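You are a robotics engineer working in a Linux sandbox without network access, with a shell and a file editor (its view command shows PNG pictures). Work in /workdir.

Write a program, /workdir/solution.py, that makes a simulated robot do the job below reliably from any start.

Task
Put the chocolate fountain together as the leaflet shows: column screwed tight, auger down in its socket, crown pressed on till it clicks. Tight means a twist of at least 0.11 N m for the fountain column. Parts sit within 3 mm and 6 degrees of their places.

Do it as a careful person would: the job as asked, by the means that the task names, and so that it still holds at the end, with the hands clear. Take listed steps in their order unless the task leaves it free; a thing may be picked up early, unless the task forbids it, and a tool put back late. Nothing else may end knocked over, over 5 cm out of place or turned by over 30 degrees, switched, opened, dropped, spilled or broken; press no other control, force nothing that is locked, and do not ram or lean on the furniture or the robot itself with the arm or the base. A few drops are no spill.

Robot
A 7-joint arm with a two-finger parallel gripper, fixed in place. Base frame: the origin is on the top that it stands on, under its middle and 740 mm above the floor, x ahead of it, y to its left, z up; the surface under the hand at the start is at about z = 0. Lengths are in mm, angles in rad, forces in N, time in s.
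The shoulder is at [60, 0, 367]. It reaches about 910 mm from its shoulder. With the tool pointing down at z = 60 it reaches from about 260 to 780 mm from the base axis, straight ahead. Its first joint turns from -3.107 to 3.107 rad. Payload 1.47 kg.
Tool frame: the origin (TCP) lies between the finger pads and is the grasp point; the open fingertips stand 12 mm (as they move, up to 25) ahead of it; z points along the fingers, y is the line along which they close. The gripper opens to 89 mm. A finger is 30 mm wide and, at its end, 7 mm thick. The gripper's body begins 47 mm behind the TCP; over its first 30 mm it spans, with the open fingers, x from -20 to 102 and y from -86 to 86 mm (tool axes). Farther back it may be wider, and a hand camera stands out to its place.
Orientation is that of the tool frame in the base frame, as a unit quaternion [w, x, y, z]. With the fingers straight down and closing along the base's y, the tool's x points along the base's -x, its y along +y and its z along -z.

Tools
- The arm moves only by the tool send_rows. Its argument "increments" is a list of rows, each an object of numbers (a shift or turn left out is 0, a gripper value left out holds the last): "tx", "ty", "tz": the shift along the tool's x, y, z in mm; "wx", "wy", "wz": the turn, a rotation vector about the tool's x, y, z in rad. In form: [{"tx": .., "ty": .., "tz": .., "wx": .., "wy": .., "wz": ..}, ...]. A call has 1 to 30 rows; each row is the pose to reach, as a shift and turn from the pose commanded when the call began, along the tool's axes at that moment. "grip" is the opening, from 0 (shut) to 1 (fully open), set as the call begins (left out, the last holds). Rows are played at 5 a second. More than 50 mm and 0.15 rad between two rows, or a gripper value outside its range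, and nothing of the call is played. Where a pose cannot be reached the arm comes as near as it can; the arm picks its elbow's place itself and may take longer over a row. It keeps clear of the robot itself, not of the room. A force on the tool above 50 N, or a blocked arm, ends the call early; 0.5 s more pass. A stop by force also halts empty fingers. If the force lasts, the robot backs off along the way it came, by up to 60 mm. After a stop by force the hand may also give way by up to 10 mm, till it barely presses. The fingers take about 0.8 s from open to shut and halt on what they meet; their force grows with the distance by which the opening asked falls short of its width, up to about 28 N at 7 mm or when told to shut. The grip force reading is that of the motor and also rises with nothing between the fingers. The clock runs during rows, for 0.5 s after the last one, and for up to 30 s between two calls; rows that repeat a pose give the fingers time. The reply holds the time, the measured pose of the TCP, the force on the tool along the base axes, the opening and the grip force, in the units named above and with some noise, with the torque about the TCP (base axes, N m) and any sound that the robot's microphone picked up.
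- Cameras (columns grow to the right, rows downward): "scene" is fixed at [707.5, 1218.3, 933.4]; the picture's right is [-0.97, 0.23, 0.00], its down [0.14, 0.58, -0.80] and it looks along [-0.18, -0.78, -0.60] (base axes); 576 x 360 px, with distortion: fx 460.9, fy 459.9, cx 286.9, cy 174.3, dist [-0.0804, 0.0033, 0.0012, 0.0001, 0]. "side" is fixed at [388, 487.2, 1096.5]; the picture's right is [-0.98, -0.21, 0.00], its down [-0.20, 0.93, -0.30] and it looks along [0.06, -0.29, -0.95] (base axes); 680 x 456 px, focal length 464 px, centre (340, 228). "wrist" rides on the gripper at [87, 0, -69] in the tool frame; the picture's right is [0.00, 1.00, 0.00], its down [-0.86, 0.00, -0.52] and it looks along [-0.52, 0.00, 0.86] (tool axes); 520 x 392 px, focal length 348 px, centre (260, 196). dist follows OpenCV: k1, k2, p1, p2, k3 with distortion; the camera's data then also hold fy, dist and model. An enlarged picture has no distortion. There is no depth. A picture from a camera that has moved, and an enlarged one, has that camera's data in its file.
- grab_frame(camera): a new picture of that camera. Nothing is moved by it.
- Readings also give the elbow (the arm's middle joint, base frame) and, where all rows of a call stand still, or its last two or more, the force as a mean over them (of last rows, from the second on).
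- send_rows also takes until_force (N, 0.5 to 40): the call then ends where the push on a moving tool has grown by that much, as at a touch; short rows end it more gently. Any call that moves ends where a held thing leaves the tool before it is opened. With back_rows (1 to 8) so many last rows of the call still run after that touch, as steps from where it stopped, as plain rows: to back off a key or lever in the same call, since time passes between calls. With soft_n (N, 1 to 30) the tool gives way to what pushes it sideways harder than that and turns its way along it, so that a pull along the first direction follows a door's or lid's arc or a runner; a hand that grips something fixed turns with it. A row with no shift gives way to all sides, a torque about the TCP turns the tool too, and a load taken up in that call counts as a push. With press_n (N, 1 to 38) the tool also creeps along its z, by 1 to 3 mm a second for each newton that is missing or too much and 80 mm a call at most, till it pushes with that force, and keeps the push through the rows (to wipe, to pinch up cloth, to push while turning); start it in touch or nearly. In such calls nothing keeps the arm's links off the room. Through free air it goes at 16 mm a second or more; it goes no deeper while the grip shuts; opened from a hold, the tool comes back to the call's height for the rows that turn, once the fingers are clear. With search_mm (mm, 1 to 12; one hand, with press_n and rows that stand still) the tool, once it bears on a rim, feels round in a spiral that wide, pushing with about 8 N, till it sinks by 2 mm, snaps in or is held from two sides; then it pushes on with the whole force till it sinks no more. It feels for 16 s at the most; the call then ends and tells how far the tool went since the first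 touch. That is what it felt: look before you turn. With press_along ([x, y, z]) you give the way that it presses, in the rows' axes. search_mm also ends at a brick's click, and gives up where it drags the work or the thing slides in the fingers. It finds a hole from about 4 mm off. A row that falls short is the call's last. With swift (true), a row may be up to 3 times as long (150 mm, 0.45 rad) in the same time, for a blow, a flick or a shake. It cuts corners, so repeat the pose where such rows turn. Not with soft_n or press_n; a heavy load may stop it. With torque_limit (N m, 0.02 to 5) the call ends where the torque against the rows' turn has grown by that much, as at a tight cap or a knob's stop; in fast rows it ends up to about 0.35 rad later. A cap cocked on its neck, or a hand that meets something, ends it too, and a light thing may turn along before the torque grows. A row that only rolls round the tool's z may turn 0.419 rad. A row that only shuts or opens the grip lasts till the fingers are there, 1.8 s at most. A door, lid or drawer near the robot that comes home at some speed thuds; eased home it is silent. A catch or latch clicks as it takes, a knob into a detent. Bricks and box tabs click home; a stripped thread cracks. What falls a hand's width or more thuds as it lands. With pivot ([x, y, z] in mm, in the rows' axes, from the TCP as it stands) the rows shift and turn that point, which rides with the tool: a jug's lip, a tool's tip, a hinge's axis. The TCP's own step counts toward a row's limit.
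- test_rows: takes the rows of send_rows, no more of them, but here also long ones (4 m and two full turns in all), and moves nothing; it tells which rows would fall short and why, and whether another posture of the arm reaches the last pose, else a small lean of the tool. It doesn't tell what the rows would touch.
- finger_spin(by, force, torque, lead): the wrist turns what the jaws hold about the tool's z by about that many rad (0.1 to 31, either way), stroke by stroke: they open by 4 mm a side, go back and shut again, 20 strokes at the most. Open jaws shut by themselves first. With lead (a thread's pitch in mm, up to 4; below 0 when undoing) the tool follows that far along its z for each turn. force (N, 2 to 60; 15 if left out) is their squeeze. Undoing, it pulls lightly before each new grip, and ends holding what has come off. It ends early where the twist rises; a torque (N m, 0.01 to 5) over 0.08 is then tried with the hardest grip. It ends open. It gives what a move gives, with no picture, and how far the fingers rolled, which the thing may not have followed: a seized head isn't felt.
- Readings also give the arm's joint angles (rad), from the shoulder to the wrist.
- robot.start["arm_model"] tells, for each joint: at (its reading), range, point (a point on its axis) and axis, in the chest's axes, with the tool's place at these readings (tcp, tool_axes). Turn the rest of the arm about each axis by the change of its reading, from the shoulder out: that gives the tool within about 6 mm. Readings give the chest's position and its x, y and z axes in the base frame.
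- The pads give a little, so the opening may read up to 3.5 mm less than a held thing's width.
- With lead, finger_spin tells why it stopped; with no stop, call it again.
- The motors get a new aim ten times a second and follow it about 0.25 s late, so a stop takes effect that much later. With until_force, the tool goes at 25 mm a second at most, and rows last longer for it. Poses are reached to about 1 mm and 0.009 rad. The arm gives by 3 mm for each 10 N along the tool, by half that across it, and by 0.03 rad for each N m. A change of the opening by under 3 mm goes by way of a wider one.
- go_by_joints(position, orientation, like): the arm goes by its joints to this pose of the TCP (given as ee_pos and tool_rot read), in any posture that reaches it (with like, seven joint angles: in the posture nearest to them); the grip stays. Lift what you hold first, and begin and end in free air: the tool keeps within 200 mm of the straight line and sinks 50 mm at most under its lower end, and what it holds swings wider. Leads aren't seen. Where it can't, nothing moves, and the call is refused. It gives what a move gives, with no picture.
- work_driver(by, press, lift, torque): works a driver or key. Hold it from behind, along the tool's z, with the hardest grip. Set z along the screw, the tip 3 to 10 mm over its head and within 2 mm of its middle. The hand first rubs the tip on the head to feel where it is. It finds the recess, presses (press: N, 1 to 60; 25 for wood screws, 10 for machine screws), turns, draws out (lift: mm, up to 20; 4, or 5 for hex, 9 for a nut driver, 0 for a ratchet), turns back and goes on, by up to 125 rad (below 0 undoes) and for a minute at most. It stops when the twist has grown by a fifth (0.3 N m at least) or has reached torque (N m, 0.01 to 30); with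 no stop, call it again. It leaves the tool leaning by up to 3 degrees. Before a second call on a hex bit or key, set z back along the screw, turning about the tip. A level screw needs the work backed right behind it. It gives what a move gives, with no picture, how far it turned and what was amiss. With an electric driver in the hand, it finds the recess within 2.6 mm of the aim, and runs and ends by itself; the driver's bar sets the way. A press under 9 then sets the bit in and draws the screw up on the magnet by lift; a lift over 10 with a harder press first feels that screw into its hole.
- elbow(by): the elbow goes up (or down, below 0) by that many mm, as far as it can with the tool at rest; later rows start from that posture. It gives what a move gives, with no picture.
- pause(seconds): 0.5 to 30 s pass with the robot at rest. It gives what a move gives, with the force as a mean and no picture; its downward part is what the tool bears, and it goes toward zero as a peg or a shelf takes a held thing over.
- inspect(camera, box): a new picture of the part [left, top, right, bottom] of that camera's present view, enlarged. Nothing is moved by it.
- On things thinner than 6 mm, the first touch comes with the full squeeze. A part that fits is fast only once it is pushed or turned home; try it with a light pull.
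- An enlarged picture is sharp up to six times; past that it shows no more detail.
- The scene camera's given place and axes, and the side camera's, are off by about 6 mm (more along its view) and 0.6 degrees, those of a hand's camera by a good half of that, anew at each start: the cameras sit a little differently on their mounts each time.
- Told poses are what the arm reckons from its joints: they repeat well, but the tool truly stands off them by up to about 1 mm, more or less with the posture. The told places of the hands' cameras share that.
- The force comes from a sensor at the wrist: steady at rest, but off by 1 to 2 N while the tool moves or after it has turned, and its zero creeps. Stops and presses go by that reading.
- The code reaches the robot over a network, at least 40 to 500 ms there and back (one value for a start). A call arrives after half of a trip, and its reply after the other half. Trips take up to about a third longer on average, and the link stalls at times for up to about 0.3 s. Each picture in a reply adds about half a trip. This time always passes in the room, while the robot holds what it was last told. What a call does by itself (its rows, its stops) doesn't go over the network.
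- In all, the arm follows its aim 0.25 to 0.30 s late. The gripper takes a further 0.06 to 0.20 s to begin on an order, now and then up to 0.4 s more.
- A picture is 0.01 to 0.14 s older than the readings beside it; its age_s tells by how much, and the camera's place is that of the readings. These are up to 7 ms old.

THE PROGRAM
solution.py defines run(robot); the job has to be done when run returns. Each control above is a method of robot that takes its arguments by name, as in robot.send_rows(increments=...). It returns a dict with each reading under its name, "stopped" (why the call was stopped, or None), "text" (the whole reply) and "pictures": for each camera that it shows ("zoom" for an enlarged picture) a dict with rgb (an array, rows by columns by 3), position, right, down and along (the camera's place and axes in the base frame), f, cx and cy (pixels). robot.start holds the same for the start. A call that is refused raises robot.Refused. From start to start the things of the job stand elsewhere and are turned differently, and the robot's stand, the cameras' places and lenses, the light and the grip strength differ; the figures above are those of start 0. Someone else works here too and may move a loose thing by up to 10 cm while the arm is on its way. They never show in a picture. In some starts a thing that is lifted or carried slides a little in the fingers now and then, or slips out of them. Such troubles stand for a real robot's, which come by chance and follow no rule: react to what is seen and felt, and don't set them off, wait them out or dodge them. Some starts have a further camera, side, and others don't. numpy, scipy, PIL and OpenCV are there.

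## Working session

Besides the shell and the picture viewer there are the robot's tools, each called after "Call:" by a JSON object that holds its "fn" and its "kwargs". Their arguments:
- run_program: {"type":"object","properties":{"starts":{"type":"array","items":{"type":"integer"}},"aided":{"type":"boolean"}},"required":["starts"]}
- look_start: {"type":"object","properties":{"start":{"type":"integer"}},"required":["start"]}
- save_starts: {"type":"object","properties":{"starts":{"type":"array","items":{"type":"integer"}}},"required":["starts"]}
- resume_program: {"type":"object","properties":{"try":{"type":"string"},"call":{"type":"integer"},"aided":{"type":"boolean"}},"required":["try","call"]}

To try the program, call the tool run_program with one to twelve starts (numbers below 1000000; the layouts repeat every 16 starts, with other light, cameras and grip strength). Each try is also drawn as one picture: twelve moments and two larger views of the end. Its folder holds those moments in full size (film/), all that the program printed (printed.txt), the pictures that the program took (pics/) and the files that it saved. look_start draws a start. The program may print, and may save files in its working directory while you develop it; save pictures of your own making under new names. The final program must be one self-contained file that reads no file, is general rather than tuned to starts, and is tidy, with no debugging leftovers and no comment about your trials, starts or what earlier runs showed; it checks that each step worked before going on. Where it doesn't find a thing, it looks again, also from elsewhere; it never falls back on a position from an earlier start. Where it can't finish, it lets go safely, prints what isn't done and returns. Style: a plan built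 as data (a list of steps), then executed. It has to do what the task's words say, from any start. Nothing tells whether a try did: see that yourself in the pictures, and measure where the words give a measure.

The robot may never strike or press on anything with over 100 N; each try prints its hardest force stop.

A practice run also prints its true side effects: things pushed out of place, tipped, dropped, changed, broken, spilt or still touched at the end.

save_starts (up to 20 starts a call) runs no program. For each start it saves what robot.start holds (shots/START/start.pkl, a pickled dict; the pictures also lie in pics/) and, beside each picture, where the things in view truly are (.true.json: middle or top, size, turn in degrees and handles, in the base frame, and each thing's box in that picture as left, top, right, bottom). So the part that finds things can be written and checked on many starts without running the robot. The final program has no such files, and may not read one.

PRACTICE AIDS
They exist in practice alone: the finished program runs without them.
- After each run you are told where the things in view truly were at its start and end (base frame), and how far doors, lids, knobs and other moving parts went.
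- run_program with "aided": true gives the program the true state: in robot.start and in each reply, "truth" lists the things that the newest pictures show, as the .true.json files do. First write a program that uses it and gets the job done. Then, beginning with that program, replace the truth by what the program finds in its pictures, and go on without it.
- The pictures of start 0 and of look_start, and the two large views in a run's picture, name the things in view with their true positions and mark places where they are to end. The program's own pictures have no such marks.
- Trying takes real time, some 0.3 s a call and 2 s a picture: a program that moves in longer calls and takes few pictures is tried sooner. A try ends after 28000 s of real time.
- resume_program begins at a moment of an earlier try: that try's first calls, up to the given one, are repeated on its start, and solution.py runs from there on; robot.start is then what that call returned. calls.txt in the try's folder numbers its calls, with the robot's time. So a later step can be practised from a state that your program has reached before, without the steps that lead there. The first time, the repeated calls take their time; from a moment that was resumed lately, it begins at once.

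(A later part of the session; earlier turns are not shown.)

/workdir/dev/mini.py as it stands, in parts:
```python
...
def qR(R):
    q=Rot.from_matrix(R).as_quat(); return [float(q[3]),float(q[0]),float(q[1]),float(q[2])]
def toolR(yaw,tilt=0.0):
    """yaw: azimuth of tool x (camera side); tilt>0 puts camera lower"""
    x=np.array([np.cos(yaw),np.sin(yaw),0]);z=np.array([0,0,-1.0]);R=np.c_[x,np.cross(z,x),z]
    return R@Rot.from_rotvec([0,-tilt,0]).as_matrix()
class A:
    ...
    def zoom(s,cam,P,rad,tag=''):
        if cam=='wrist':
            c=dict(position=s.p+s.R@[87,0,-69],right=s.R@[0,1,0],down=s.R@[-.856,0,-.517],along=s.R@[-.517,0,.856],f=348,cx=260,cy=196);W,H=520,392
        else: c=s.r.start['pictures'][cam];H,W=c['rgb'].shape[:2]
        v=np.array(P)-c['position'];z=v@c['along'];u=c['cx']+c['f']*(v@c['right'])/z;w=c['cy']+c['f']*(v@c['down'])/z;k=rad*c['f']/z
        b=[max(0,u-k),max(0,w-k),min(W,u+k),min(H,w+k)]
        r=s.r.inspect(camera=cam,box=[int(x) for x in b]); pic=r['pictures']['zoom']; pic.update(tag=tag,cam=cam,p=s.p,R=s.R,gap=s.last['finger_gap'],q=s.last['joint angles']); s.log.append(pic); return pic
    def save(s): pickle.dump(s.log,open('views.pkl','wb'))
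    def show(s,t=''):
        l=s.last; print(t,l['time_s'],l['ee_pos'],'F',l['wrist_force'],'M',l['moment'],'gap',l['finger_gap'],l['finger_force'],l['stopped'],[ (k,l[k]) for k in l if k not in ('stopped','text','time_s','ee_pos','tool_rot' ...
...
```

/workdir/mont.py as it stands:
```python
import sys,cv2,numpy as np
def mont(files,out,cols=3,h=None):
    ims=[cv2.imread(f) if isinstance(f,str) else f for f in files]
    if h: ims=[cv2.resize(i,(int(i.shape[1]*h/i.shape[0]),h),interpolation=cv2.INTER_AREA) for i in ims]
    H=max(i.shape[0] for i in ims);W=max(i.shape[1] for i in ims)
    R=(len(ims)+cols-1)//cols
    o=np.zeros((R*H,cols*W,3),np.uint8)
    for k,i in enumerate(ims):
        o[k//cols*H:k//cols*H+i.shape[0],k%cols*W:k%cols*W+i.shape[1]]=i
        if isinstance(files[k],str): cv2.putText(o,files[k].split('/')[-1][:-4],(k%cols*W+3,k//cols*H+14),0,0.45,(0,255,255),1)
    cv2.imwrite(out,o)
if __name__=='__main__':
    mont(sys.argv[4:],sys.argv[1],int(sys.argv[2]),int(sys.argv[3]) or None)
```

Call:
{"fn": "run_program", "kwargs": {"starts": [15], "aided": true}}

```text
start 15: the program ran to its end; ended at 15 s after 18 calls; force stops 0; side effects: none; picture: runs/003_start15/film.png
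truly, at the start (base frame, mm): fountain base middle [500.0, -280.0, 58.0], turned 180.0 degrees; fountain auger middle [665.0, -380.0, 110.0], turned 180.0 degrees; large fountain tier middle [788.0, -361.0, 28.0], turned -101.0 degrees; medium fountain tier middle [197.0, -436.0, 26.0], turned 51.0 degrees; small fountain tier middle [307.0, -243.0, 24.0], turned -7.0 degrees; auger guide middle [441.0, -493.0, 16.0], turned 110.0 degrees; fountain column middle [330.0, -340.0, 93.0], turned -13.0 degrees; fountain crown middle [508.0, -131.0, 15.0], turned 45.0 degrees; red work board middle [500.0, -305.0, 20.0], turned 180.0 degrees
truly, at the end (base frame, mm): fountain base middle [500.0, -280.0, 58.0], turned 180.0 degrees; fountain auger middle [665.0, -380.0, 110.0], turned 180.0 degrees; large fountain tier middle [788.0, -361.0, 28.0], turned -101.0 degrees; medium fountain tier middle [197.0, -436.0, 26.0], turned 51.0 degrees; small fountain tier middle [307.0, -243.0, 24.0], turned -7.0 degrees; auger guide middle [441.0, -493.0, 16.0], turned 110.0 degrees; fountain column middle [330.0, -340.0, 93.0], turned -13.0 degrees; fountain crown middle [508.0, -131.0, 15.0], turned 45.0 degrees
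 [10.0, 106.0]}, {'name': 'fountain auger', 'centre': [665.0, -380.0, 110.0], 'size': [22.0, 22.0, 200.0], 'yaw': 180.0, 'tilt': 0, 'foot_top_z': [10.0, 210.0]}, {'name': 'large fountain tier', 'centre': [788.0, -361.0, 28.0], 'size': [128.0, 128.0, 35.0], 'yaw': -101.0, 'tilt': 0, 'foot_top_z': [10.0, 45.0]}, {'name': 'medium fountain tier', 'centre': [197.0, -436.0, 26.0], 'size': [104.0, 104.0, 31.0], 'yaw': 51.0, 'tilt': 0, 'foot_top_z': [10.0, 41.0]}, {'name': 'small fountain tier', 'centre': [307.0, -243.0, 24.0], 'size': [82.0, 82.0, 28.0], 'yaw': -7.0, 'tilt': 0, 'foot_top_z': [10.0, 38.0]}, {'name': 'auger guide', 'centre': [441.0, -493.0, 16.0], 'size': [56.0, 51.0, 31.0], 'yaw': 110.0, 'tilt': 0, 'foot_top_z': [0.0, 31.0]}, {'name': 'fountain column', 'centre': [330.0, -340.0, 93.0], 'size': [50.0, 50.0, 165.0], 'yaw': -13.0, 'tilt': 0, 'foot_top_z': [10.0, 175.0]}, {'name': 'fountain crown', 'centre': [508.0, -131.0, 15.0], 'size': [54.0, 54.0, 30.0], 'yaw': 45.0, 'tilt': 0, 'foot_top_z': [0.0, 30.0]}, {'name': 'red work board', 'centre': [500.0, -305.0, 20.0], 'size': [700.0, 280.0, 40.0], 'yaw': 180.0, 'tilt': 0, 'foot_top_z': [0.0, 40.0]}], 'pictures': {}}
time_s: 4.6
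ee_pos: [560.7, 60.3, 399.7]
tool_rot: [-0.227, 0.807, -0.524, 0.149]
wrist_force: [-1.2, 0.9, -0.9]
moment: [-0.07, -0.21, -0.09]
finger_gap: 88.8
finger_force: 0.2
joint angles: [0.808, -0.339, -0.691, 2.309, -0.084, 0.571, 1.297]
elbow: [43.1, -66.1, 657.0]
chest position: [0.0, -0.0, 367.1]
chest axes: [[1.0, 0.0, 0.0], [0.0, 1.0, 0.0], [0.0, 0.0, 1.0]]
 7.4 [560.3, 60.0, 399.5] F [-1.0, 0.7, -0.9] M [-0.07, -0.18, -0.08] gap 0.0 18.1 None [('mean force', [-1.01, 0.79, -0.8]), ("joints allow a turn about the tool's z of", [1.92, -5.061])]
time_s: 9.8
ee_pos: [560.3, 60.0, 399.4]
tool_rot: [0.266, -0.198, 0.942, 0.057]
wrist_force: [-0.1, 0.5, -0.2]
moment: [-0.07, -0.03, -0.03]
finger_gap: 0.0
finger_force: 18.5
joint angles: [-0.218, -0.265, 0.272, 2.293, 0.442, 0.623, 2.492]
elbow: [36.0, 20.0, 662.9]
chest position: [0.0, -0.0, 367.1]
chest axes: [[1.0, 0.0, 0.0], [0.0, 1.0, 0.0], [0.0, 0.0, 1.0]]
 12.1 [560.2, 60.1, 399.7] F [0.0, 0.6, 0.0] M [-0.09, -0.01, -0.05] gap 49.2 0.1 None [('mean force', [-0.07, 0.62, -0.07]), ("joints allow a turn about the tool's z of", [0.698, -6.283])]
 14.5 [560.2, 60.1, 399.7] F [0.0, 0.7, -0.1] M [-0.1, -0.01, -0.05] gap 88.8 0.1 None [('mean force', [-0.02, 0.73, -0.11]), ("joints allow a turn about the tool's z of", [0.698, -6.283])]
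```

```bash
cd /workdir; cut -c1-400 runs/003*/printed.txt | head -16; ls runs/003* runs/003*/pics | tr '\n' ' '; cat runs/003*/calls.txt | tr '\n' ';'
cat > dev/rect.py <<'E'
import cv2,numpy as np
def proj(c,P):
    v=np.asarray(P)-c['position'];z=v@c['along']
    return np.stack([c['cx']+c['f']*(v@c['right'])/z,c['cy']+c.get('fy',c['f'])*(v@c['down'])/z],-1)
def rect(c,O,U,V,ur,vr,s,grid=10):
    u=np.arange(ur[0]*s,ur[1]*s)/s;v=np.arange(vr[0]*s,vr[1]*s)/s
    P=O+u[None,:,None]*U+v[:,None,None]*V
    m=(proj(c,P)-0.5).astype(np.float32)
    im=cv2.remap(c['rgb'][...,::-1].copy(),m[...,0],m[...,1],cv2.INTER_CUBIC)
    im=(255*(im/255.)**0.6).astype(np.uint8)
    o=im.copy()
    for k in range(-1000,1000,grid):
        if ur[0]<=k<ur[1]: x=int((k-ur[0])*s);cv2.line(o,(x,0),(x,9999),(255,255,0),1)
        if vr[0]<=k<vr[1]: y=int((k-vr[0])*s);cv2.line(o,(0,y),(9999,y),(255,255,0),1)
    o=cv2.addWeighted(o,0.3,im,0.7,0)
    for k in range(-1000,1000,grid):
        if ur[0]<=k<ur[1]: cv2.putText(o,str(k),(int((k-ur[0])*s)-8,12),0,0.35,(0,0,255),1)
        if vr[0]<=k<vr[1]: cv2.putText(o,str(k),(0,int((k-vr[0])*s)+4),0,0.35,(0,0,255),1)
    return o
E
cat > /tmp/a.py <<'E'
import sys;sys.path[:0]=['/workdir','/workdir/dev']
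from rect import *;from mont import mont;import pickle,glob
L=pickle.load(open(glob.glob('runs/003*/views.pkl')[0],'rb'))
o=[]
for i,ax,ur,vr,s in [(0,0,(-70,130),(-160,40),3.3),(1,0,(-45,45),(-60,30),7.3),(2,0,(-45,45),(-60,30),7.3),(5,1,(-100,100),(-160,40),3.3),(3,1,(-55,55),(-80,30),6),(4,1,(-55,55),(-80,30),6)]:
    c=L[i];o.append(rect(c,c['p'],c['R'][:,ax],c['R'][:,2],ur,vr,s))
mont(o,'v/a.png',3)
E
python3 /tmp/a.py
```

```text
1.1120445728302002 time_s: 1.9
ee_pos: [399.9, -39.9, 330.1]
tool_rot: [0.0, 0.0, 1.0, -0.001]
wrist_force: [0.4, 0.3, 0.2]
moment: [-0.06, 0.06, 0.0]
finger_gap: 88.8
finger_force: 0.1
joint angles: [-0.574, -0.478, 0.407, 2.449, 0.199, 1.143, 2.848]
elbow: [-5.9, 66.9, 648.9]
joints allow a turn about the tool's z of: [1.047, -6.283]
chest position: [0.0, -0.0, 367.1]
chest axes: [[1.0, 0.0, 0.0], [0.0, 1.0, 0.0], [0.0, 0.0, 1.0]] []
{'stopped': None, 'text': 'would fall short: row 1 (row 1: joint 7 at its end (1 is at the shoulder); short by 351.0 mm and 0.0 rad; no clear posture reaches the last pose from here)', 'would fall short': 'row 1 (row 1: joint 7 at its end (1 is at the shoulder); short by 351.0 mm and 0.0 rad; no clear posture reaches the last pose from here)', 'truth': [{'name': 'fountain base', 'centre': [500.0, 
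time_s: 4.6
ee_pos: [560.7, 60.3, 399.7]
tool_rot: [-0.227, 0.807, -0.524, 0.149]
runs/003_start15: calls.txt film film.png pics printed.txt solution.py views.pkl  runs/003_start15/pics: 000_scene.json 000_scene.png 000_side.json 000_side.png 000_wrist.json 000_wrist.png 004_zoom.json 004_zoom.png 005_zoom.json 005_zoom.png 009_zoom.json 009_zoom.png 010_wrist.json 010_wrist.png 012_zoom.json 012_zoom.png 016_zoom.json 016_zoom.png 017_wrist.json 017_wrist.png 020_zoom.json 020_zoom.png 1 1.9 s send_rows;2 2.0 s test_rows;3 4.6 s go_by_joints;4 4.7 s inspect;5 4.8 s inspect;6 6.6 s send_rows;7 7.4 s send_rows;8 7.5 s inspect;9 7.6 s grab_frame;10 9.8 s go_by_joints;11 9.8 s inspect;12 11.3 s send_rows;13 12.1 s send_rows;14 12.2 s inspect;15 12.3 s grab_frame;16 13.7 s send_rows;17 14.5 s send_rows;18 14.6 s inspect;
```

View /workdir/v/a.png

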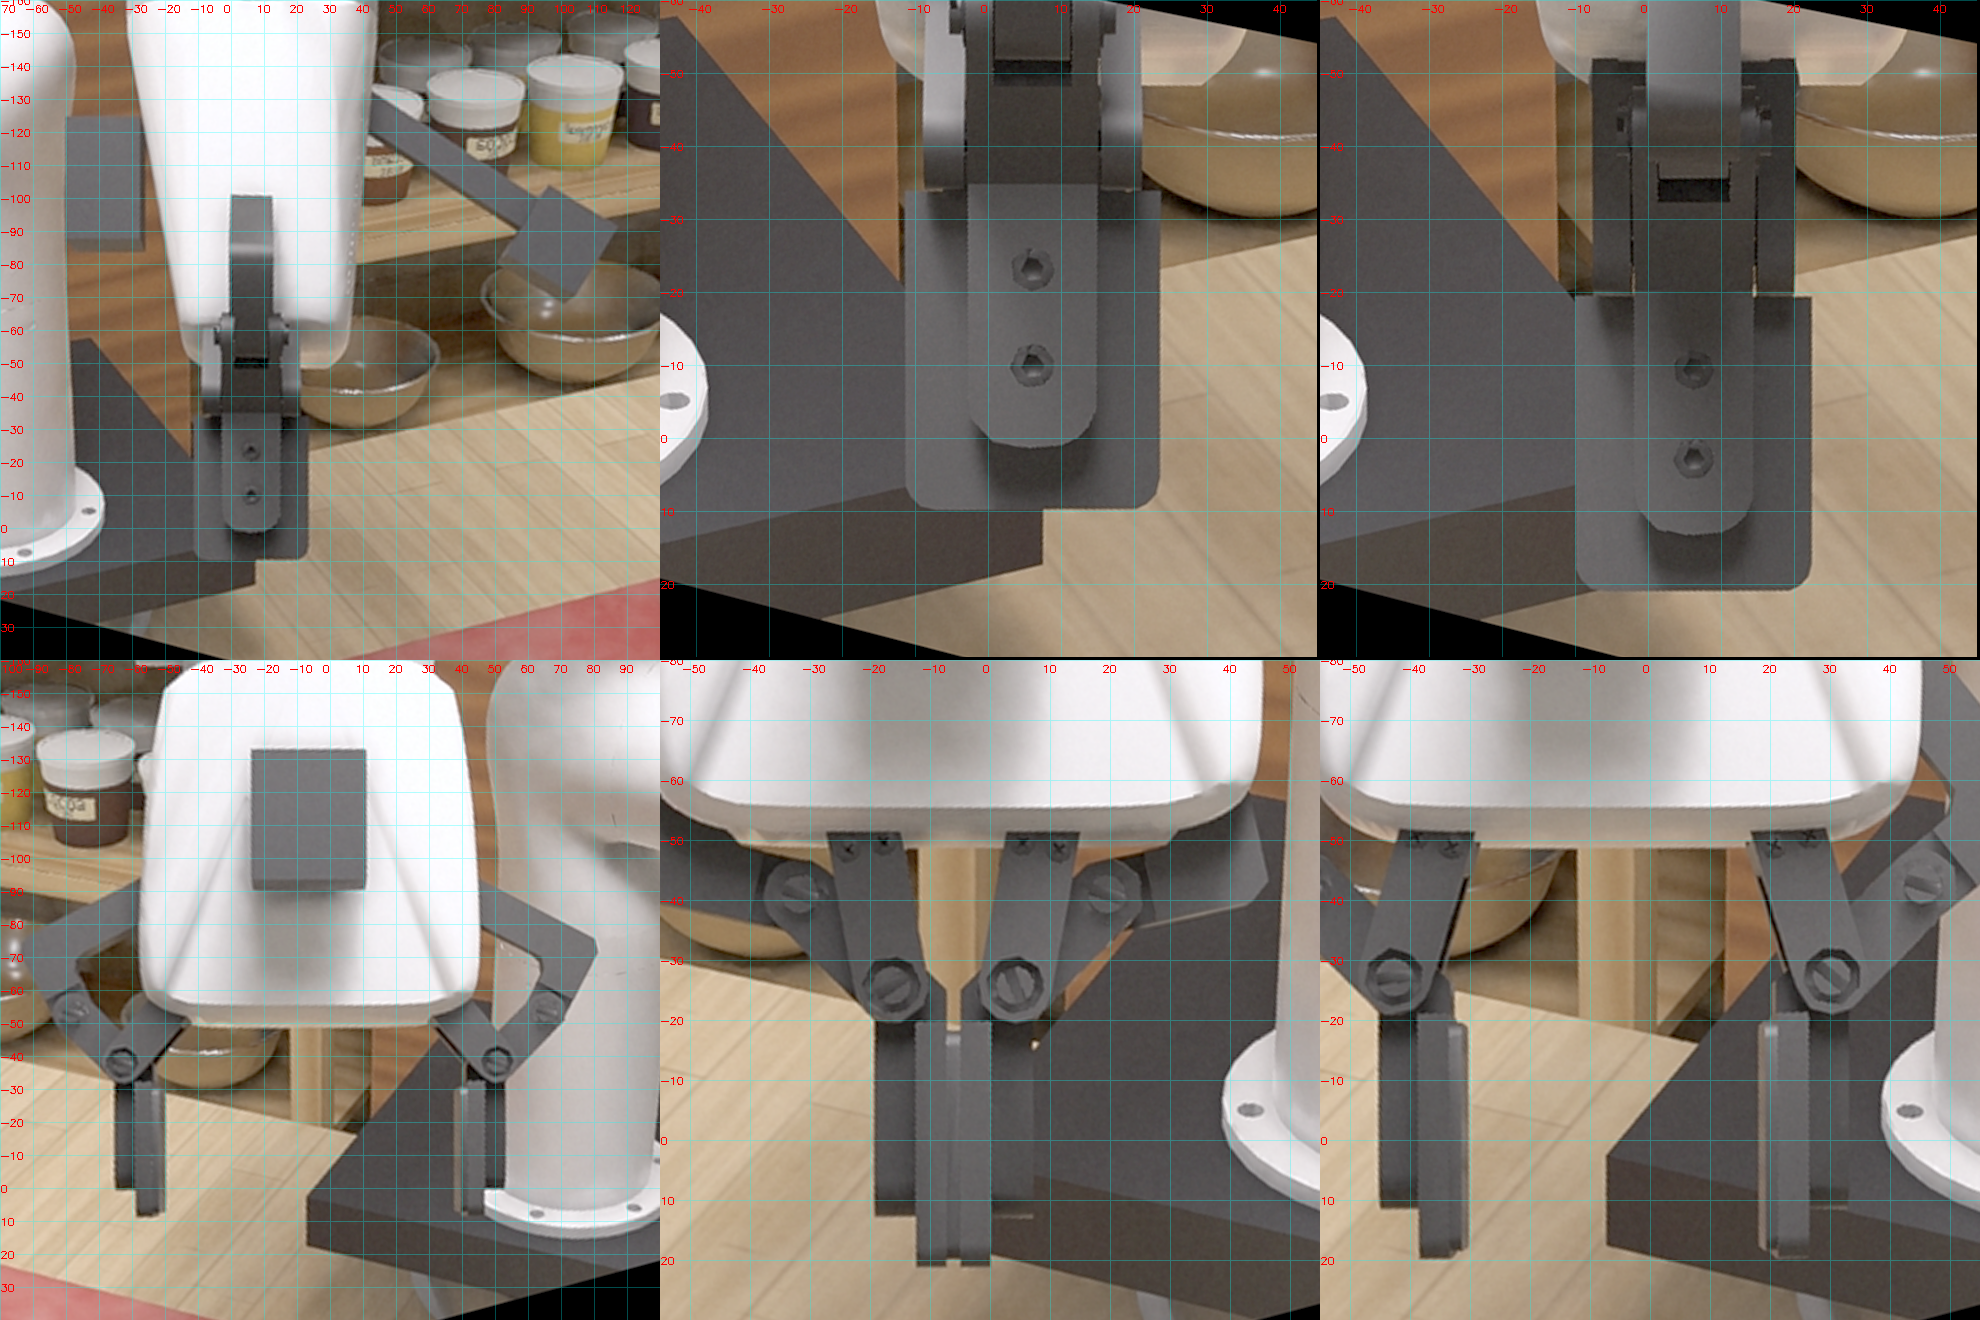

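```bash
cd /workdir; cat dev/mini.py - > solution.py <<'E'
def run(robot):
    a=A(robot); t0=time.time(); print('T0',t0,os.getcwd(),os.cpu_count())
    T={t['name']:t for t in robot.start['truth']}
    def view(n,dy,tilt,dist,rad,dz=0,extra=()):
        P=np.array(T[n]['centre'])+[0,0,dz]; yaw=np.arctan2(P[1],P[0]-60)+np.radians(dy)
        R=toolR(yaw,np.radians(tilt))
        while True:
            p=P-dist*(R@[-.517,0,.856])-R@[87,0,-69]
            if p[2]>=300: break
            dist+=10
        try: a.last=robot.go_by_joints(position=p.tolist(),orientation=qR(R))
        except robot.Refused as e: print(n,dy,'refused',e); return
        if a.last['stopped']: a.show(n)
        a.zoom('wrist',P,rad,n)
        for dz2,r2 in extra: a.zoom('wrist',P+[0,0,dz2],r2,n)
    for n,rad,ex in [('fountain base',110,[(20,30)]),('fountain crown',38,[]),('small fountain tier',50,[]),('fountain column',85,[(75,30)]),('medium fountain tier',60,[]),('auger guide',36,[]),('fountain auger',95,[(85,25)]),('large fountain tier',72,[])]:
        if n not in T: continue
        for dy,tilt in [(0,-31),(-70,5),(70,5),(150,22)]:
            view(n,dy,tilt,250,rad,0,ex)
    a.save(); print('real',time.time()-t0)
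E
```

```text
(no output)
```

Call:
{"fn": "run_program", "kwargs": {"starts": [15,2], "aided": true}}

```text
start 15: the program ran to its end; ended at 66 s after 68 calls; force stops 0; side effects: none; picture: runs/004_start15/film.png
truly, at the start (base frame, mm): fountain base middle [500.0, -280.0, 58.0], turned 180.0 degrees; fountain auger middle [665.0, -380.0, 110.0], turned 180.0 degrees; large fountain tier middle [788.0, -361.0, 28.0], turned -101.0 degrees; medium fountain tier middle [197.0, -436.0, 26.0], turned 51.0 degrees; small fountain tier middle [307.0, -243.0, 24.0], turned -7.0 degrees; auger guide middle [441.0, -493.0, 16.0], turned 110.0 degrees; fountain column middle [330.0, -340.0, 93.0], turned -13.0 degrees; fountain crown middle [508.0, -131.0, 15.0], turned 45.0 degrees; red work board middle [500.0, -305.0, 20.0], turned 180.0 degrees
truly, at the end (base frame, mm): fountain base middle [500.0, -280.0, 58.0], turned 180.0 degrees; fountain auger middle [665.0, -380.0, 110.0], turned 180.0 degrees; large fountain tier middle [788.0, -361.0, 28.0], turned -101.0 degrees; medium fountain tier middle [197.0, -436.0, 26.0], turned 51.0 degrees; small fountain tier middle [307.0, -243.0, 24.0], turned -7.0 degrees; auger guide middle [441.0, -493.0, 16.0], turned 110.0 degrees; fountain column middle [330.0, -340.0, 93.0], turned -13.0 degrees; fountain crown middle [508.0, -131.0, 15.0], turned 45.0 degrees; red work board middle [500.0, -305.0, 20.0], turned 180.0 degrees
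T0 1797985365.6839328 /workdir/runs/004_start15 2
auger guide -70 refused it found no way there; nothing moved
auger guide 70 refused it found no way there; nothing moved
fountain auger -70 refused it found no way there; nothing moved
fountain auger 70 refused it found no way there; nothing moved
large fountain tier -70 refused it found no way there; nothing moved
large fountain tier 70 refused it found no way there; nothing moved
real 82.05513644218445

start 2: the program ran to its end; ended at 63 s after 67 calls; force stops 0; side effects: none; picture: runs/004_start2/film.png
truly, at the start (base frame, mm): fountain base middle [516.0, -120.0, 58.0], turned -45.0 degrees; fountain auger middle [470.0, 67.0, 110.0], turned -45.0 degrees; large fountain tier middle [317.0, 136.0, 28.0], turned -148.0 degrees; medium fountain tier middle [842.0, -269.0, 25.0], turned 139.0 degrees; small fountain tier middle [670.0, -225.0, 24.0], turned 15.0 degrees; auger guide middle [834.0, -122.0, 16.0], turned 85.0 degrees; fountain column middle [468.0, -443.0, 23.0], turned -46.0 degrees; fountain crown middle [226.0, -3.0, 23.0], turned 110.0 degrees; red work board middle [534.0, -102.0, 20.0], turned -45.0 degrees
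truly, at the end (base frame, mm): fountain base middle [516.0, -120.0, 58.0], turned -45.0 degrees; fountain auger middle [470.0, 67.0, 110.0], turned -45.0 degrees; large fountain tier middle [317.0, 136.0, 28.0], turned -148.0 degrees; medium fountain tier middle [842.0, -269.0, 25.0], turned 139.0 degrees; small fountain tier middle [670.0, -225.0, 24.0], turned 15.0 degrees; auger guide middle [834.0, -122.0, 16.0], turned 85.0 degrees; fountain column middle [468.0, -443.0, 23.0], turned -46.0 degrees; fountain crown middle [226.0, -3.0, 23.0], turned 110.0 degrees; chocolate fountain leaflet middle [509.0, 297.0, 133.0], turned -45.0 degrees
T0 1797985367.8952272 /workdir/runs/004_start2 2
fountain crown 0 refused it found no way there; nothing moved
fountain crown 150 refused it found no way there; nothing moved
small fountain tier -70 refused it found no way there; nothing moved
small fountain tier 70 refused it found no way there; nothing moved
medium fountain tier -70 refused it found no way there; nothing moved
medium fountain tier 70 refused it found no way there; nothing moved
auger guide -70 refused it found no way there; nothing moved
auger guide 70 refused it found no way there; nothing moved
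large fountain tier 150 refused it found no way there; nothing moved
real 78.10644030570984
```

```bash
cd /workdir; python3 mont.py v/a.png 7 205 runs/004_start15/pics/*zoom.png
```

```text
(no output)
```

View /workdir/v/a.png

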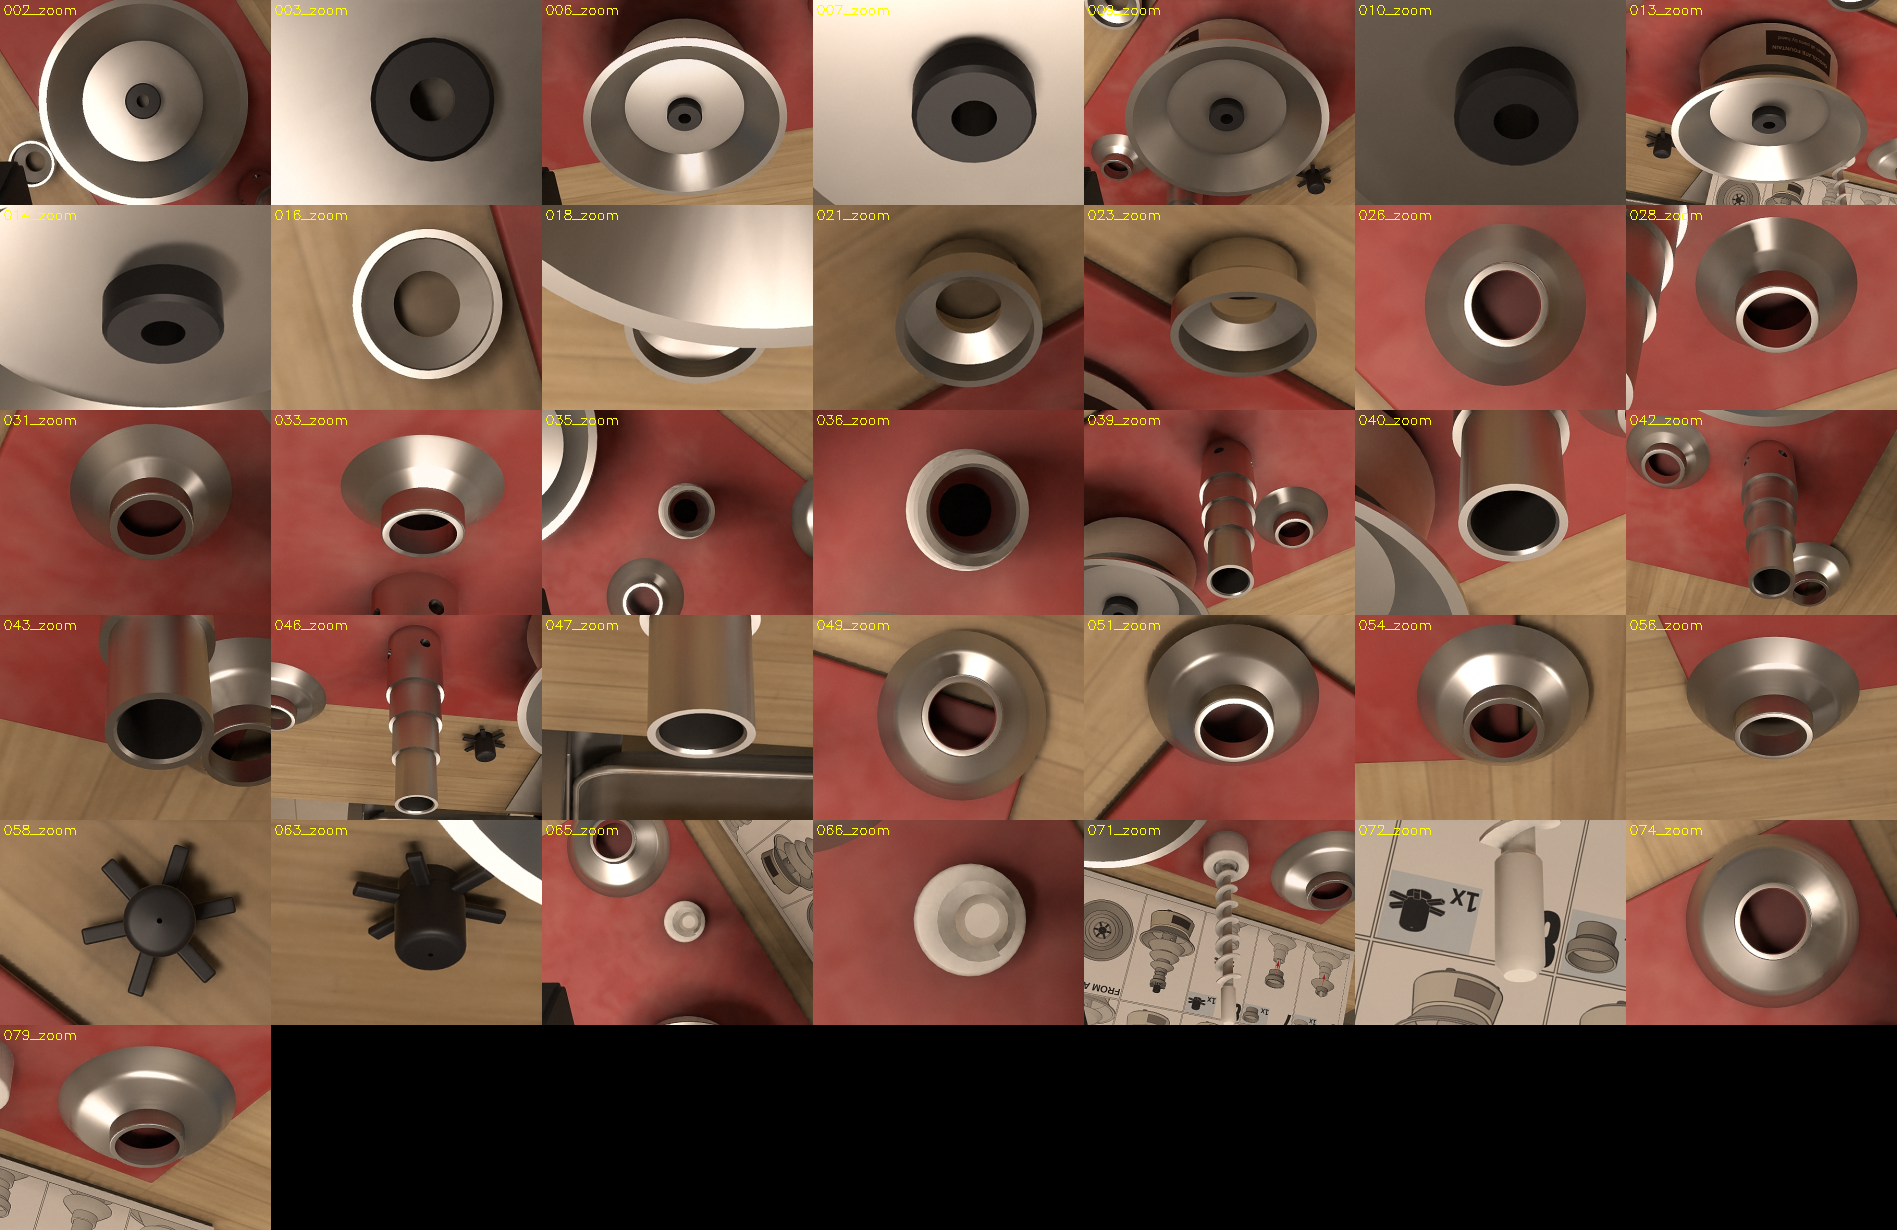

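```bash
cd /workdir; cat > dev/meas.py <<'E'
import sys;sys.path[:0]=['/workdir','/workdir/dev']
from rect import *;from mont import mont;import pickle,glob,json
from scipy.optimize import minimize,least_squares
from scipy.spatial.transform import Rotation as Rot
def truth(s):
    th={}
    for f in glob.glob(f'/workdir/shots/{s%16}/pics/*.true.json'):
        for t in json.load(open(f))['things']: th[t['name']]=t
    return th
def prep(c,sg):
    im=cv2.GaussianBlur(np.log(c['rgb'].astype(np.float32)+15),(0,0),sg)
    return cv2.Sobel(im,cv2.CV_32F,1,0)/8*sg,cv2.Sobel(im,cv2.CV_32F,0,1)/8*sg
ph=np.linspace(0,2*np.pi,120,endpoint=False);E=np.c_[np.cos(ph),np.sin(ph),0*ph]
def ringresp(c,G,O,r,th=0.04):
    P=O[:,None,:]+r[:,None,None]*E; uv=proj(c,P); t=np.roll(uv,1,1)-np.roll(uv,-1,1); t/=np.linalg.norm(t,axis=-1,keepdims=True)+1e-9
    m=(uv-0.5).astype(np.float32)
    gx=cv2.remap(G[0],m[...,0],m[...,1],1);gy=cv2.remap(G[1],m[...,0],m[...,1],1)
    gn=np.linalg.norm(gx*t[...,1:2]-gy*t[...,0:1],axis=-1);gt=np.linalg.norm(gx*t[...,0:1]+gy*t[...,1:2],axis=-1)
    g=np.maximum(gn-3*gt,0)
    return g/(g+th)
if __name__=='__main__':
  L=pickle.load(open('runs/004_start15/views.pkl','rb'));T=truth(15)
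  for i,c in enumerate(L):
    if c['along'][2]>-0.99: continue
    t=T[c['tag']];top=t['foot_top_z'][1]
    O=np.r_[t['centre'][:2],top]; G=prep(c,1.5); s=np.linalg.norm(O-c['position'])/c['f']
    rs=np.arange(5,190,1.)*s
    best=max(((np.sort(ringresp(c,G,np.tile(O+[dx,dy,0],(len(rs),1)),rs).mean(1)**3)[-12:].sum(),dx,dy) for dx in np.arange(-9,9,.6) for dy in np.arange(-9,9,.6)))
    x=minimize(lambda x:-np.sort(ringresp(c,G,np.tile(O+[*x,0],(len(rs),1)),rs).mean(1)**3)[-12:].sum(),best[1:],method='Nelder-Mead').x
    rs=np.arange(5,200,.25)*s;v=ringresp(c,prep(c,0.8),np.tile(O+[*x,0],(len(rs),1)),rs).mean(1)
    k=[j for j in range(1,len(rs)-1) if v[j]>v[j-1] and v[j]>v[j+1] and v[j]>0.22]
    print(i,c['tag'],'dist',round(c['position'][2]-top),x.round(1),[(round(float(rs[j]),2),round(float(v[j]),2)) for j in k])
E
time python3 dev/meas.py
```

```text
0 fountain base dist 302 [-2.5 -6.3] [(6.3, 0.58), (15.4, 0.88), (16.73, 0.93), (55.89, 0.87), (57.59, 0.34), (90.45, 0.69)]
1 fountain base dist 302 [-2.5 -6.3] [(6.13, 0.68), (15.45, 0.85), (16.34, 0.31), (16.76, 0.92)]
8 fountain crown dist 375 [-1.  -7.2] [(11.86, 0.84), (23.17, 0.64), (23.77, 0.91), (26.81, 0.91)]
12 small fountain tier dist 366 [-3.9 -5.7] [(16.32, 0.93), (19.5, 0.78), (19.74, 0.77), (20.54, 0.38), (37.83, 0.57)]
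16 fountain column dist 238 [-3.  -3.8] [(7.51, 0.82), (11.79, 0.54), (13.97, 0.43), (15.35, 0.37), (16.16, 0.27), (17.45, 0.83)]
17 fountain column dist 238 [-4.4 -4.7] [(11.58, 0.23), (12.28, 0.87), (13.36, 0.77), (15.89, 0.71)]
24 medium fountain tier dist 365 [-5.7 -3.2] [(19.36, 0.87), (20.24, 0.25), (22.37, 0.73), (22.67, 0.7), (23.41, 0.52), (36.43, 0.33), (37.68, 0.24), (47.69, 0.52)]
28 auger guide dist 376 [-4.6 -5.3] [(10.58, 0.49), (12.21, 0.68)]
30 fountain auger dist 200 [-1.  -3.9] [(8.01, 0.32), (12.78, 0.91)]
31 fountain auger dist 200 [-1.2 -3.8] [(12.8, 0.9)]
34 large fountain tier dist 363 [-1.3 -6.5] [(22.34, 0.92), (25.39, 0.77), (26.44, 0.53), (46.42, 0.34), (49.91, 0.38), (58.03, 0.49)]
real	0m24.930s
user	0m24.925s
sys	0m0.132s
```

```bash
cd /workdir; cat > dev/meas2.py <<'E'
from meas import *
C0={'fountain base':[(96,96),(90,96)],'fountain crown':[(27,30),(24,30)],'small fountain tier':[(16.5,28),(19.7,28)],'medium fountain tier':[(19.5,31),(22.7,31)],'large fountain tier':[(22.5,35),(25.7,35)],'fountain column':[(12.5,164),(16,165)]}
L=pickle.load(open('runs/004_start15/views.pkl','rb'));T=truth(15)
obs=[]
for i,c in enumerate(L):
    if c['tag'] not in C0 or i in(1,3,5,7,9): continue
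    t=T[c['tag']];O=np.r_[t['centre'][:2],t['foot_top_z'][0]];rh=np.array(C0[c['tag']],float)
    def f(x,G): return -ringresp(c,G,O+x[0]*c['right']+x[1]*c['down']+(x[2] if len(x)>2 else 0)*c['along']+rh[:,1:]*[0,0,1],rh[:,0]).mean()
    G=prep(c,2.5)
    b=min((f((x,y),G),x,y) for x in np.arange(2,11,.7) for y in np.arange(-6,6,.7))
    G=prep(c,1.);r=minimize(f,[b[1],b[2],0.],args=(G,),method='Nelder-Mead',options=dict(initial_simplex=np.array([b[1],b[2],0])+np.r_[np.zeros((1,3)),np.diag([.3,.3,2])]))
    x=r.x;top=O+[0,0,rh[0,1]];obs.append((c,top,proj(c,top+x[0]*c['right']+x[1]*c['down']+x[2]*c['along'])))
    print(i,c['tag'][-12:],x.round(2),round(r.fun,2),end=' | ')
def corr(c,k):
    M=np.c_[c['right'],c['down'],c['along']];M2=M@Rot.from_rotvec(k[3:]).as_matrix()
    return dict(c,position=c['position']+M@k[:3],right=M2[:,0],down=M2[:,1],along=M2[:,2])
def res(k): return np.concatenate([(proj(corr(c,k),P)-uv)*np.linalg.norm(P-c['position'])/c['f'] for c,P,uv in obs]+[k[:3]/30,k[3:]/.05])
r=least_squares(res,np.zeros(6),loss='soft_l1');print();print(r.x.round(4),r.fun.round(1))
pickle.dump((r.x,[(id(c),P,uv) for c,P,uv in obs]),open('/tmp/k.pkl','wb'))
out=[]
for n,rr,hr,s in [('fountain crown',(0,30),(-3,33),14),('small fountain tier',(10,45),(-3,33),14),('medium fountain tier',(14,56),(-3,33),14),('large fountain tier',(20,68),(-3,38),12),('fountain base',(0,100),(-3,100),5),('fountain column',(0,30),(45,170),4.2)]:
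    rs=np.arange(rr[0]*s,rr[1]*s)/s;hs=np.arange(hr[1]*s,hr[0]*s,-1)/s;acc=[]
    for c,P,uv in obs:
        if c['tag']!=n: continue
        c2=corr(c,r.x);d=(uv-proj(c2,P));c2['cx']+=d[0];c2['cy']+=d[1];G=prep(c,0.9)
        t=T[n];O=np.r_[t['centre'][:2],t['foot_top_z'][0]]
        acc.append([ringresp(c2,G,np.tile(O+[0,0,h],(len(rs),1)),rs).mean(1) for h in hs])
    A=np.mean(acc,0);from scipy.ndimage import maximum_filter
    pk=np.argwhere((A==maximum_filter(A,int(s*0.9)|1))&(A>0.13));pk=sorted(pk,key=lambda p:-A[tuple(p)])[:16]
    print(n,[(round(float(rs[j]),1),round(float(hs[i]),1),round(float(A[i,j]),2)) for i,j in pk])
E
time python3 dev/meas2.py
```

```text
0 ountain base [ 6.84 -1.27 -2.52] -0.7 | 2 ountain base [ 6.24 -1.36 -3.46] -0.78 | 4 ountain base [ 7.11 -1.23 -2.03] -0.71 | 6 ountain base [ 6.57 -1.68 -2.08] -0.64 | 8 untain crown [ 7.31 -1.1   3.12] -0.92 | 10 untain crown [ 7.41 -0.98  3.62] -0.69 | 11 untain crown [ 6.55 -1.56  5.05] -0.72 | 12 ountain tier [ 6.89 -1.31  0.82] -0.88 | 13 ountain tier [ 6.72 -0.86  2.25] -0.92 | 14 ountain tier [ 7.06 -1.38  3.69] -0.75 | 15 ountain tier [ 6.76 -1.78  8.29] -0.9 | 16 ntain column [ 6.73 -1.15  2.78] -0.8 | 17 ntain column [ 6.45 -0.93  2.24] -0.8 | 18 ntain column [ 6.16 -0.98  2.13] -0.9 | 19 ntain column [ 5.96 -0.76  2.16] -0.9 | 20 ntain column [7.2  0.05 5.27] -0.73 | 21 ntain column [ 7.2  -0.18  3.79] -0.76 | 22 ntain column [ 6.66 -0.24  7.04] -0.9 | 23 ntain column [ 6.57 -0.13  6.78] -0.88 | 24 ountain tier [ 6.44 -1.21  4.11] -0.82 | 25 ountain tier [ 7.35 -0.79  4.24] -0.93 | 26 ountain tier [ 7.2  -1.27 -2.93] -0.62 | 27 ountain tier [ 6.83 -2.33  6.02] -0.83 | 34 ountain tier [ 6.4  -1.73  4.83] -0.85 | 35 ountain tier [ 6.42 -2.17 -2.91] -0.75 | 
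[-6.6625e+00  5.4100e-02 -3.6720e-01 -3.4000e-03 -4.0000e-04 -4.0000e-03] [-0.1  0.2  0.4 -0.1 -0.5 -0.2  0.1 -0.  -0.4 -0.2 -0.6 -0.4  0.3 -0.1
 -0.1  0.   0.1 -0.5 -0.2  0.   0.2  0.2  0.1  0.3  0.3  0.1  0.5  0.3
  0.7  0.1 -0.5 -0.2 -0.6 -0.2 -0.   0.2  0.1  0.   0.4 -0.1 -0.5 -0.6
 -0.5 -0.2  0.   0.7  0.5  0.5  0.3  0.4 -0.2  0.  -0.  -0.1 -0.  -0.1]
fountain crown [(26.9, 30.0, 0.77), (23.9, 30.0, 0.76), (12.4, 15.6, 0.68), (24.4, 19.4, 0.52), (12.4, 12.4, 0.49), (27.4, 19.9, 0.45), (23.6, 32.2, 0.42), (27.0, 27.6, 0.42), (27.1, 25.8, 0.41), (12.6, 6.6, 0.4), (25.1, 3.1, 0.39), (24.1, 27.9, 0.39), (12.7, 4.2, 0.39), (27.7, 17.1, 0.38), (25.0, 4.3, 0.38), (24.7, 15.6, 0.38)]
small fountain tier [(16.4, 27.9, 0.93), (19.6, 28.1, 0.77), (40.8, 0.1, 0.62), (20.4, 15.1, 0.52), (17.1, 12.6, 0.5), (18.0, 25.6, 0.42), (16.7, 24.1, 0.4), (17.8, 29.7, 0.38), (16.3, 31.8, 0.36), (17.4, 10.2, 0.34), (19.4, 32.3, 0.34), (20.1, 21.1, 0.29), (17.2, 7.9, 0.28), (20.7, 7.8, 0.28), (17.4, 5.0, 0.28), (17.4, 6.6, 0.27)]
medium fountain tier [(19.4, 31.4, 0.9), (22.4, 31.1, 0.69), (51.7, 0.5, 0.64), (20.2, 16.1, 0.47), (23.3, 18.2, 0.47), (21.0, 29.1, 0.47), (20.6, 14.5, 0.43), (19.9, 28.0, 0.42), (19.9, 25.8, 0.38), (19.9, 12.4, 0.32), (39.5, 12.6, 0.3), (23.6, 25.6, 0.3), (23.8, 10.6, 0.29), (40.3, 11.2, 0.28), (14.6, 23.9, 0.28), (20.0, 9.0, 0.26)]
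large fountain tier [(22.3, 35.3, 0.9), (23.5, 19.6, 0.74), (25.6, 35.2, 0.66), (22.3, 37.6, 0.64), (22.6, 33.2, 0.62), (25.4, 33.6, 0.61), (22.7, 32.1, 0.6), (26.3, 22.3, 0.6), (63.6, 0.5, 0.58), (25.2, 37.9, 0.55), (23.1, 22.9, 0.5), (23.2, 22.4, 0.5), (24.0, 7.8, 0.49), (26.7, 17.6, 0.49), (22.6, 28.7, 0.48), (22.9, 26.7, 0.47)]
fountain base [(6.6, 78.2, 0.84), (17.8, 76.8, 0.81), (61.6, 66.0, 0.76), (16.2, 78.2, 0.73), (97.4, 96.0, 0.73), (90.4, 96.2, 0.72), (17.2, 78.6, 0.66), (17.0, 64.8, 0.62), (18.2, 65.8, 0.6), (16.6, 75.4, 0.49), (63.0, 60.6, 0.39), (73.8, -0.8, 0.37), (99.4, 89.0, 0.34), (21.0, 71.8, 0.34), (93.4, 86.8, 0.33), (16.8, 70.6, 0.33)]
fountain column [(12.4, 164.0, 0.91), (13.3, 165.0, 0.78), (16.0, 165.0, 0.73), (13.3, 163.1, 0.54), (12.4, 165.7, 0.44), (12.4, 166.2, 0.43), (18.8, 126.2, 0.37), (14.5, 166.2, 0.36), (24.8, 62.4, 0.35), (22.4, 95.0, 0.33), (15.7, 167.6, 0.33), (16.0, 162.4, 0.33), (12.1, 168.6, 0.33), (14.8, 163.8, 0.32), (16.2, 160.2, 0.31), (22.6, 92.6, 0.25)]
real	1m3.003s
user	1m3.064s
sys	0m0.080s
```

```bash
cd /workdir; cat > /tmp/a.py <<'E'
import sys;sys.path[:0]=['/workdir/dev']
from meas import *
L=pickle.load(open('runs/004_start15/views.pkl','rb'));T=truth(15)
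k=pickle.load(open('/tmp/k.pkl','rb'))[0]
def corr(c,k):
    M=np.c_[c['right'],c['down'],c['along']];M2=M@Rot.from_rotvec(k[3:]).as_matrix()
    return dict(c,position=c['position']+M@k[:3],right=M2[:,0],down=M2[:,1],along=M2[:,2])
o=[]
for i,ur,vr,s,g in [(11,(-32,32),(-50,14),9,5),(29,(-32,32),(-50,14),9,5),(33,(-25,25),(-208,-158),11.5,5),(32,(-40,40),(-205,15),2.6,10),(6,(-110,110),(-170,50),2.6,10),(35,(-70,70),(-80,50),4.1,10)]:
    c=corr(L[i],k);t=T[c['tag']];O=np.r_[t['centre'][:2],t['foot_top_z'][0]];U=np.cross(O-c['position'],[0,0,1]);U/=np.linalg.norm(U)
    v=c['position']-O;print(c['tag'],np.hypot(*v[:2]),v[2])
    o.append(rect(c,O,U,np.array([0,0,-1.]),ur,vr,s,g))
mont(o,'v/a.png',3)
L=pickle.load(open('runs/004_start2/views.pkl','rb'))
mont([c['rgb'][...,::-1] for c in L if c['tag'] in('fountain column','fountain auger')][::2],'v/b.png',4,340)
E
python3 /tmp/a.py
```

```text
fountain crown 423.82631517833937 333.2724191155154
auger guide 424.1226644530021 334.5558256056602
fountain auger 295.48587617588487 322.42316659029444
fountain auger 295.5316639559149 322.4244310496611
fountain base 367.2419305020064 324.64728206032964
large fountain tier 407.8904009496322 324.25864494882984
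```

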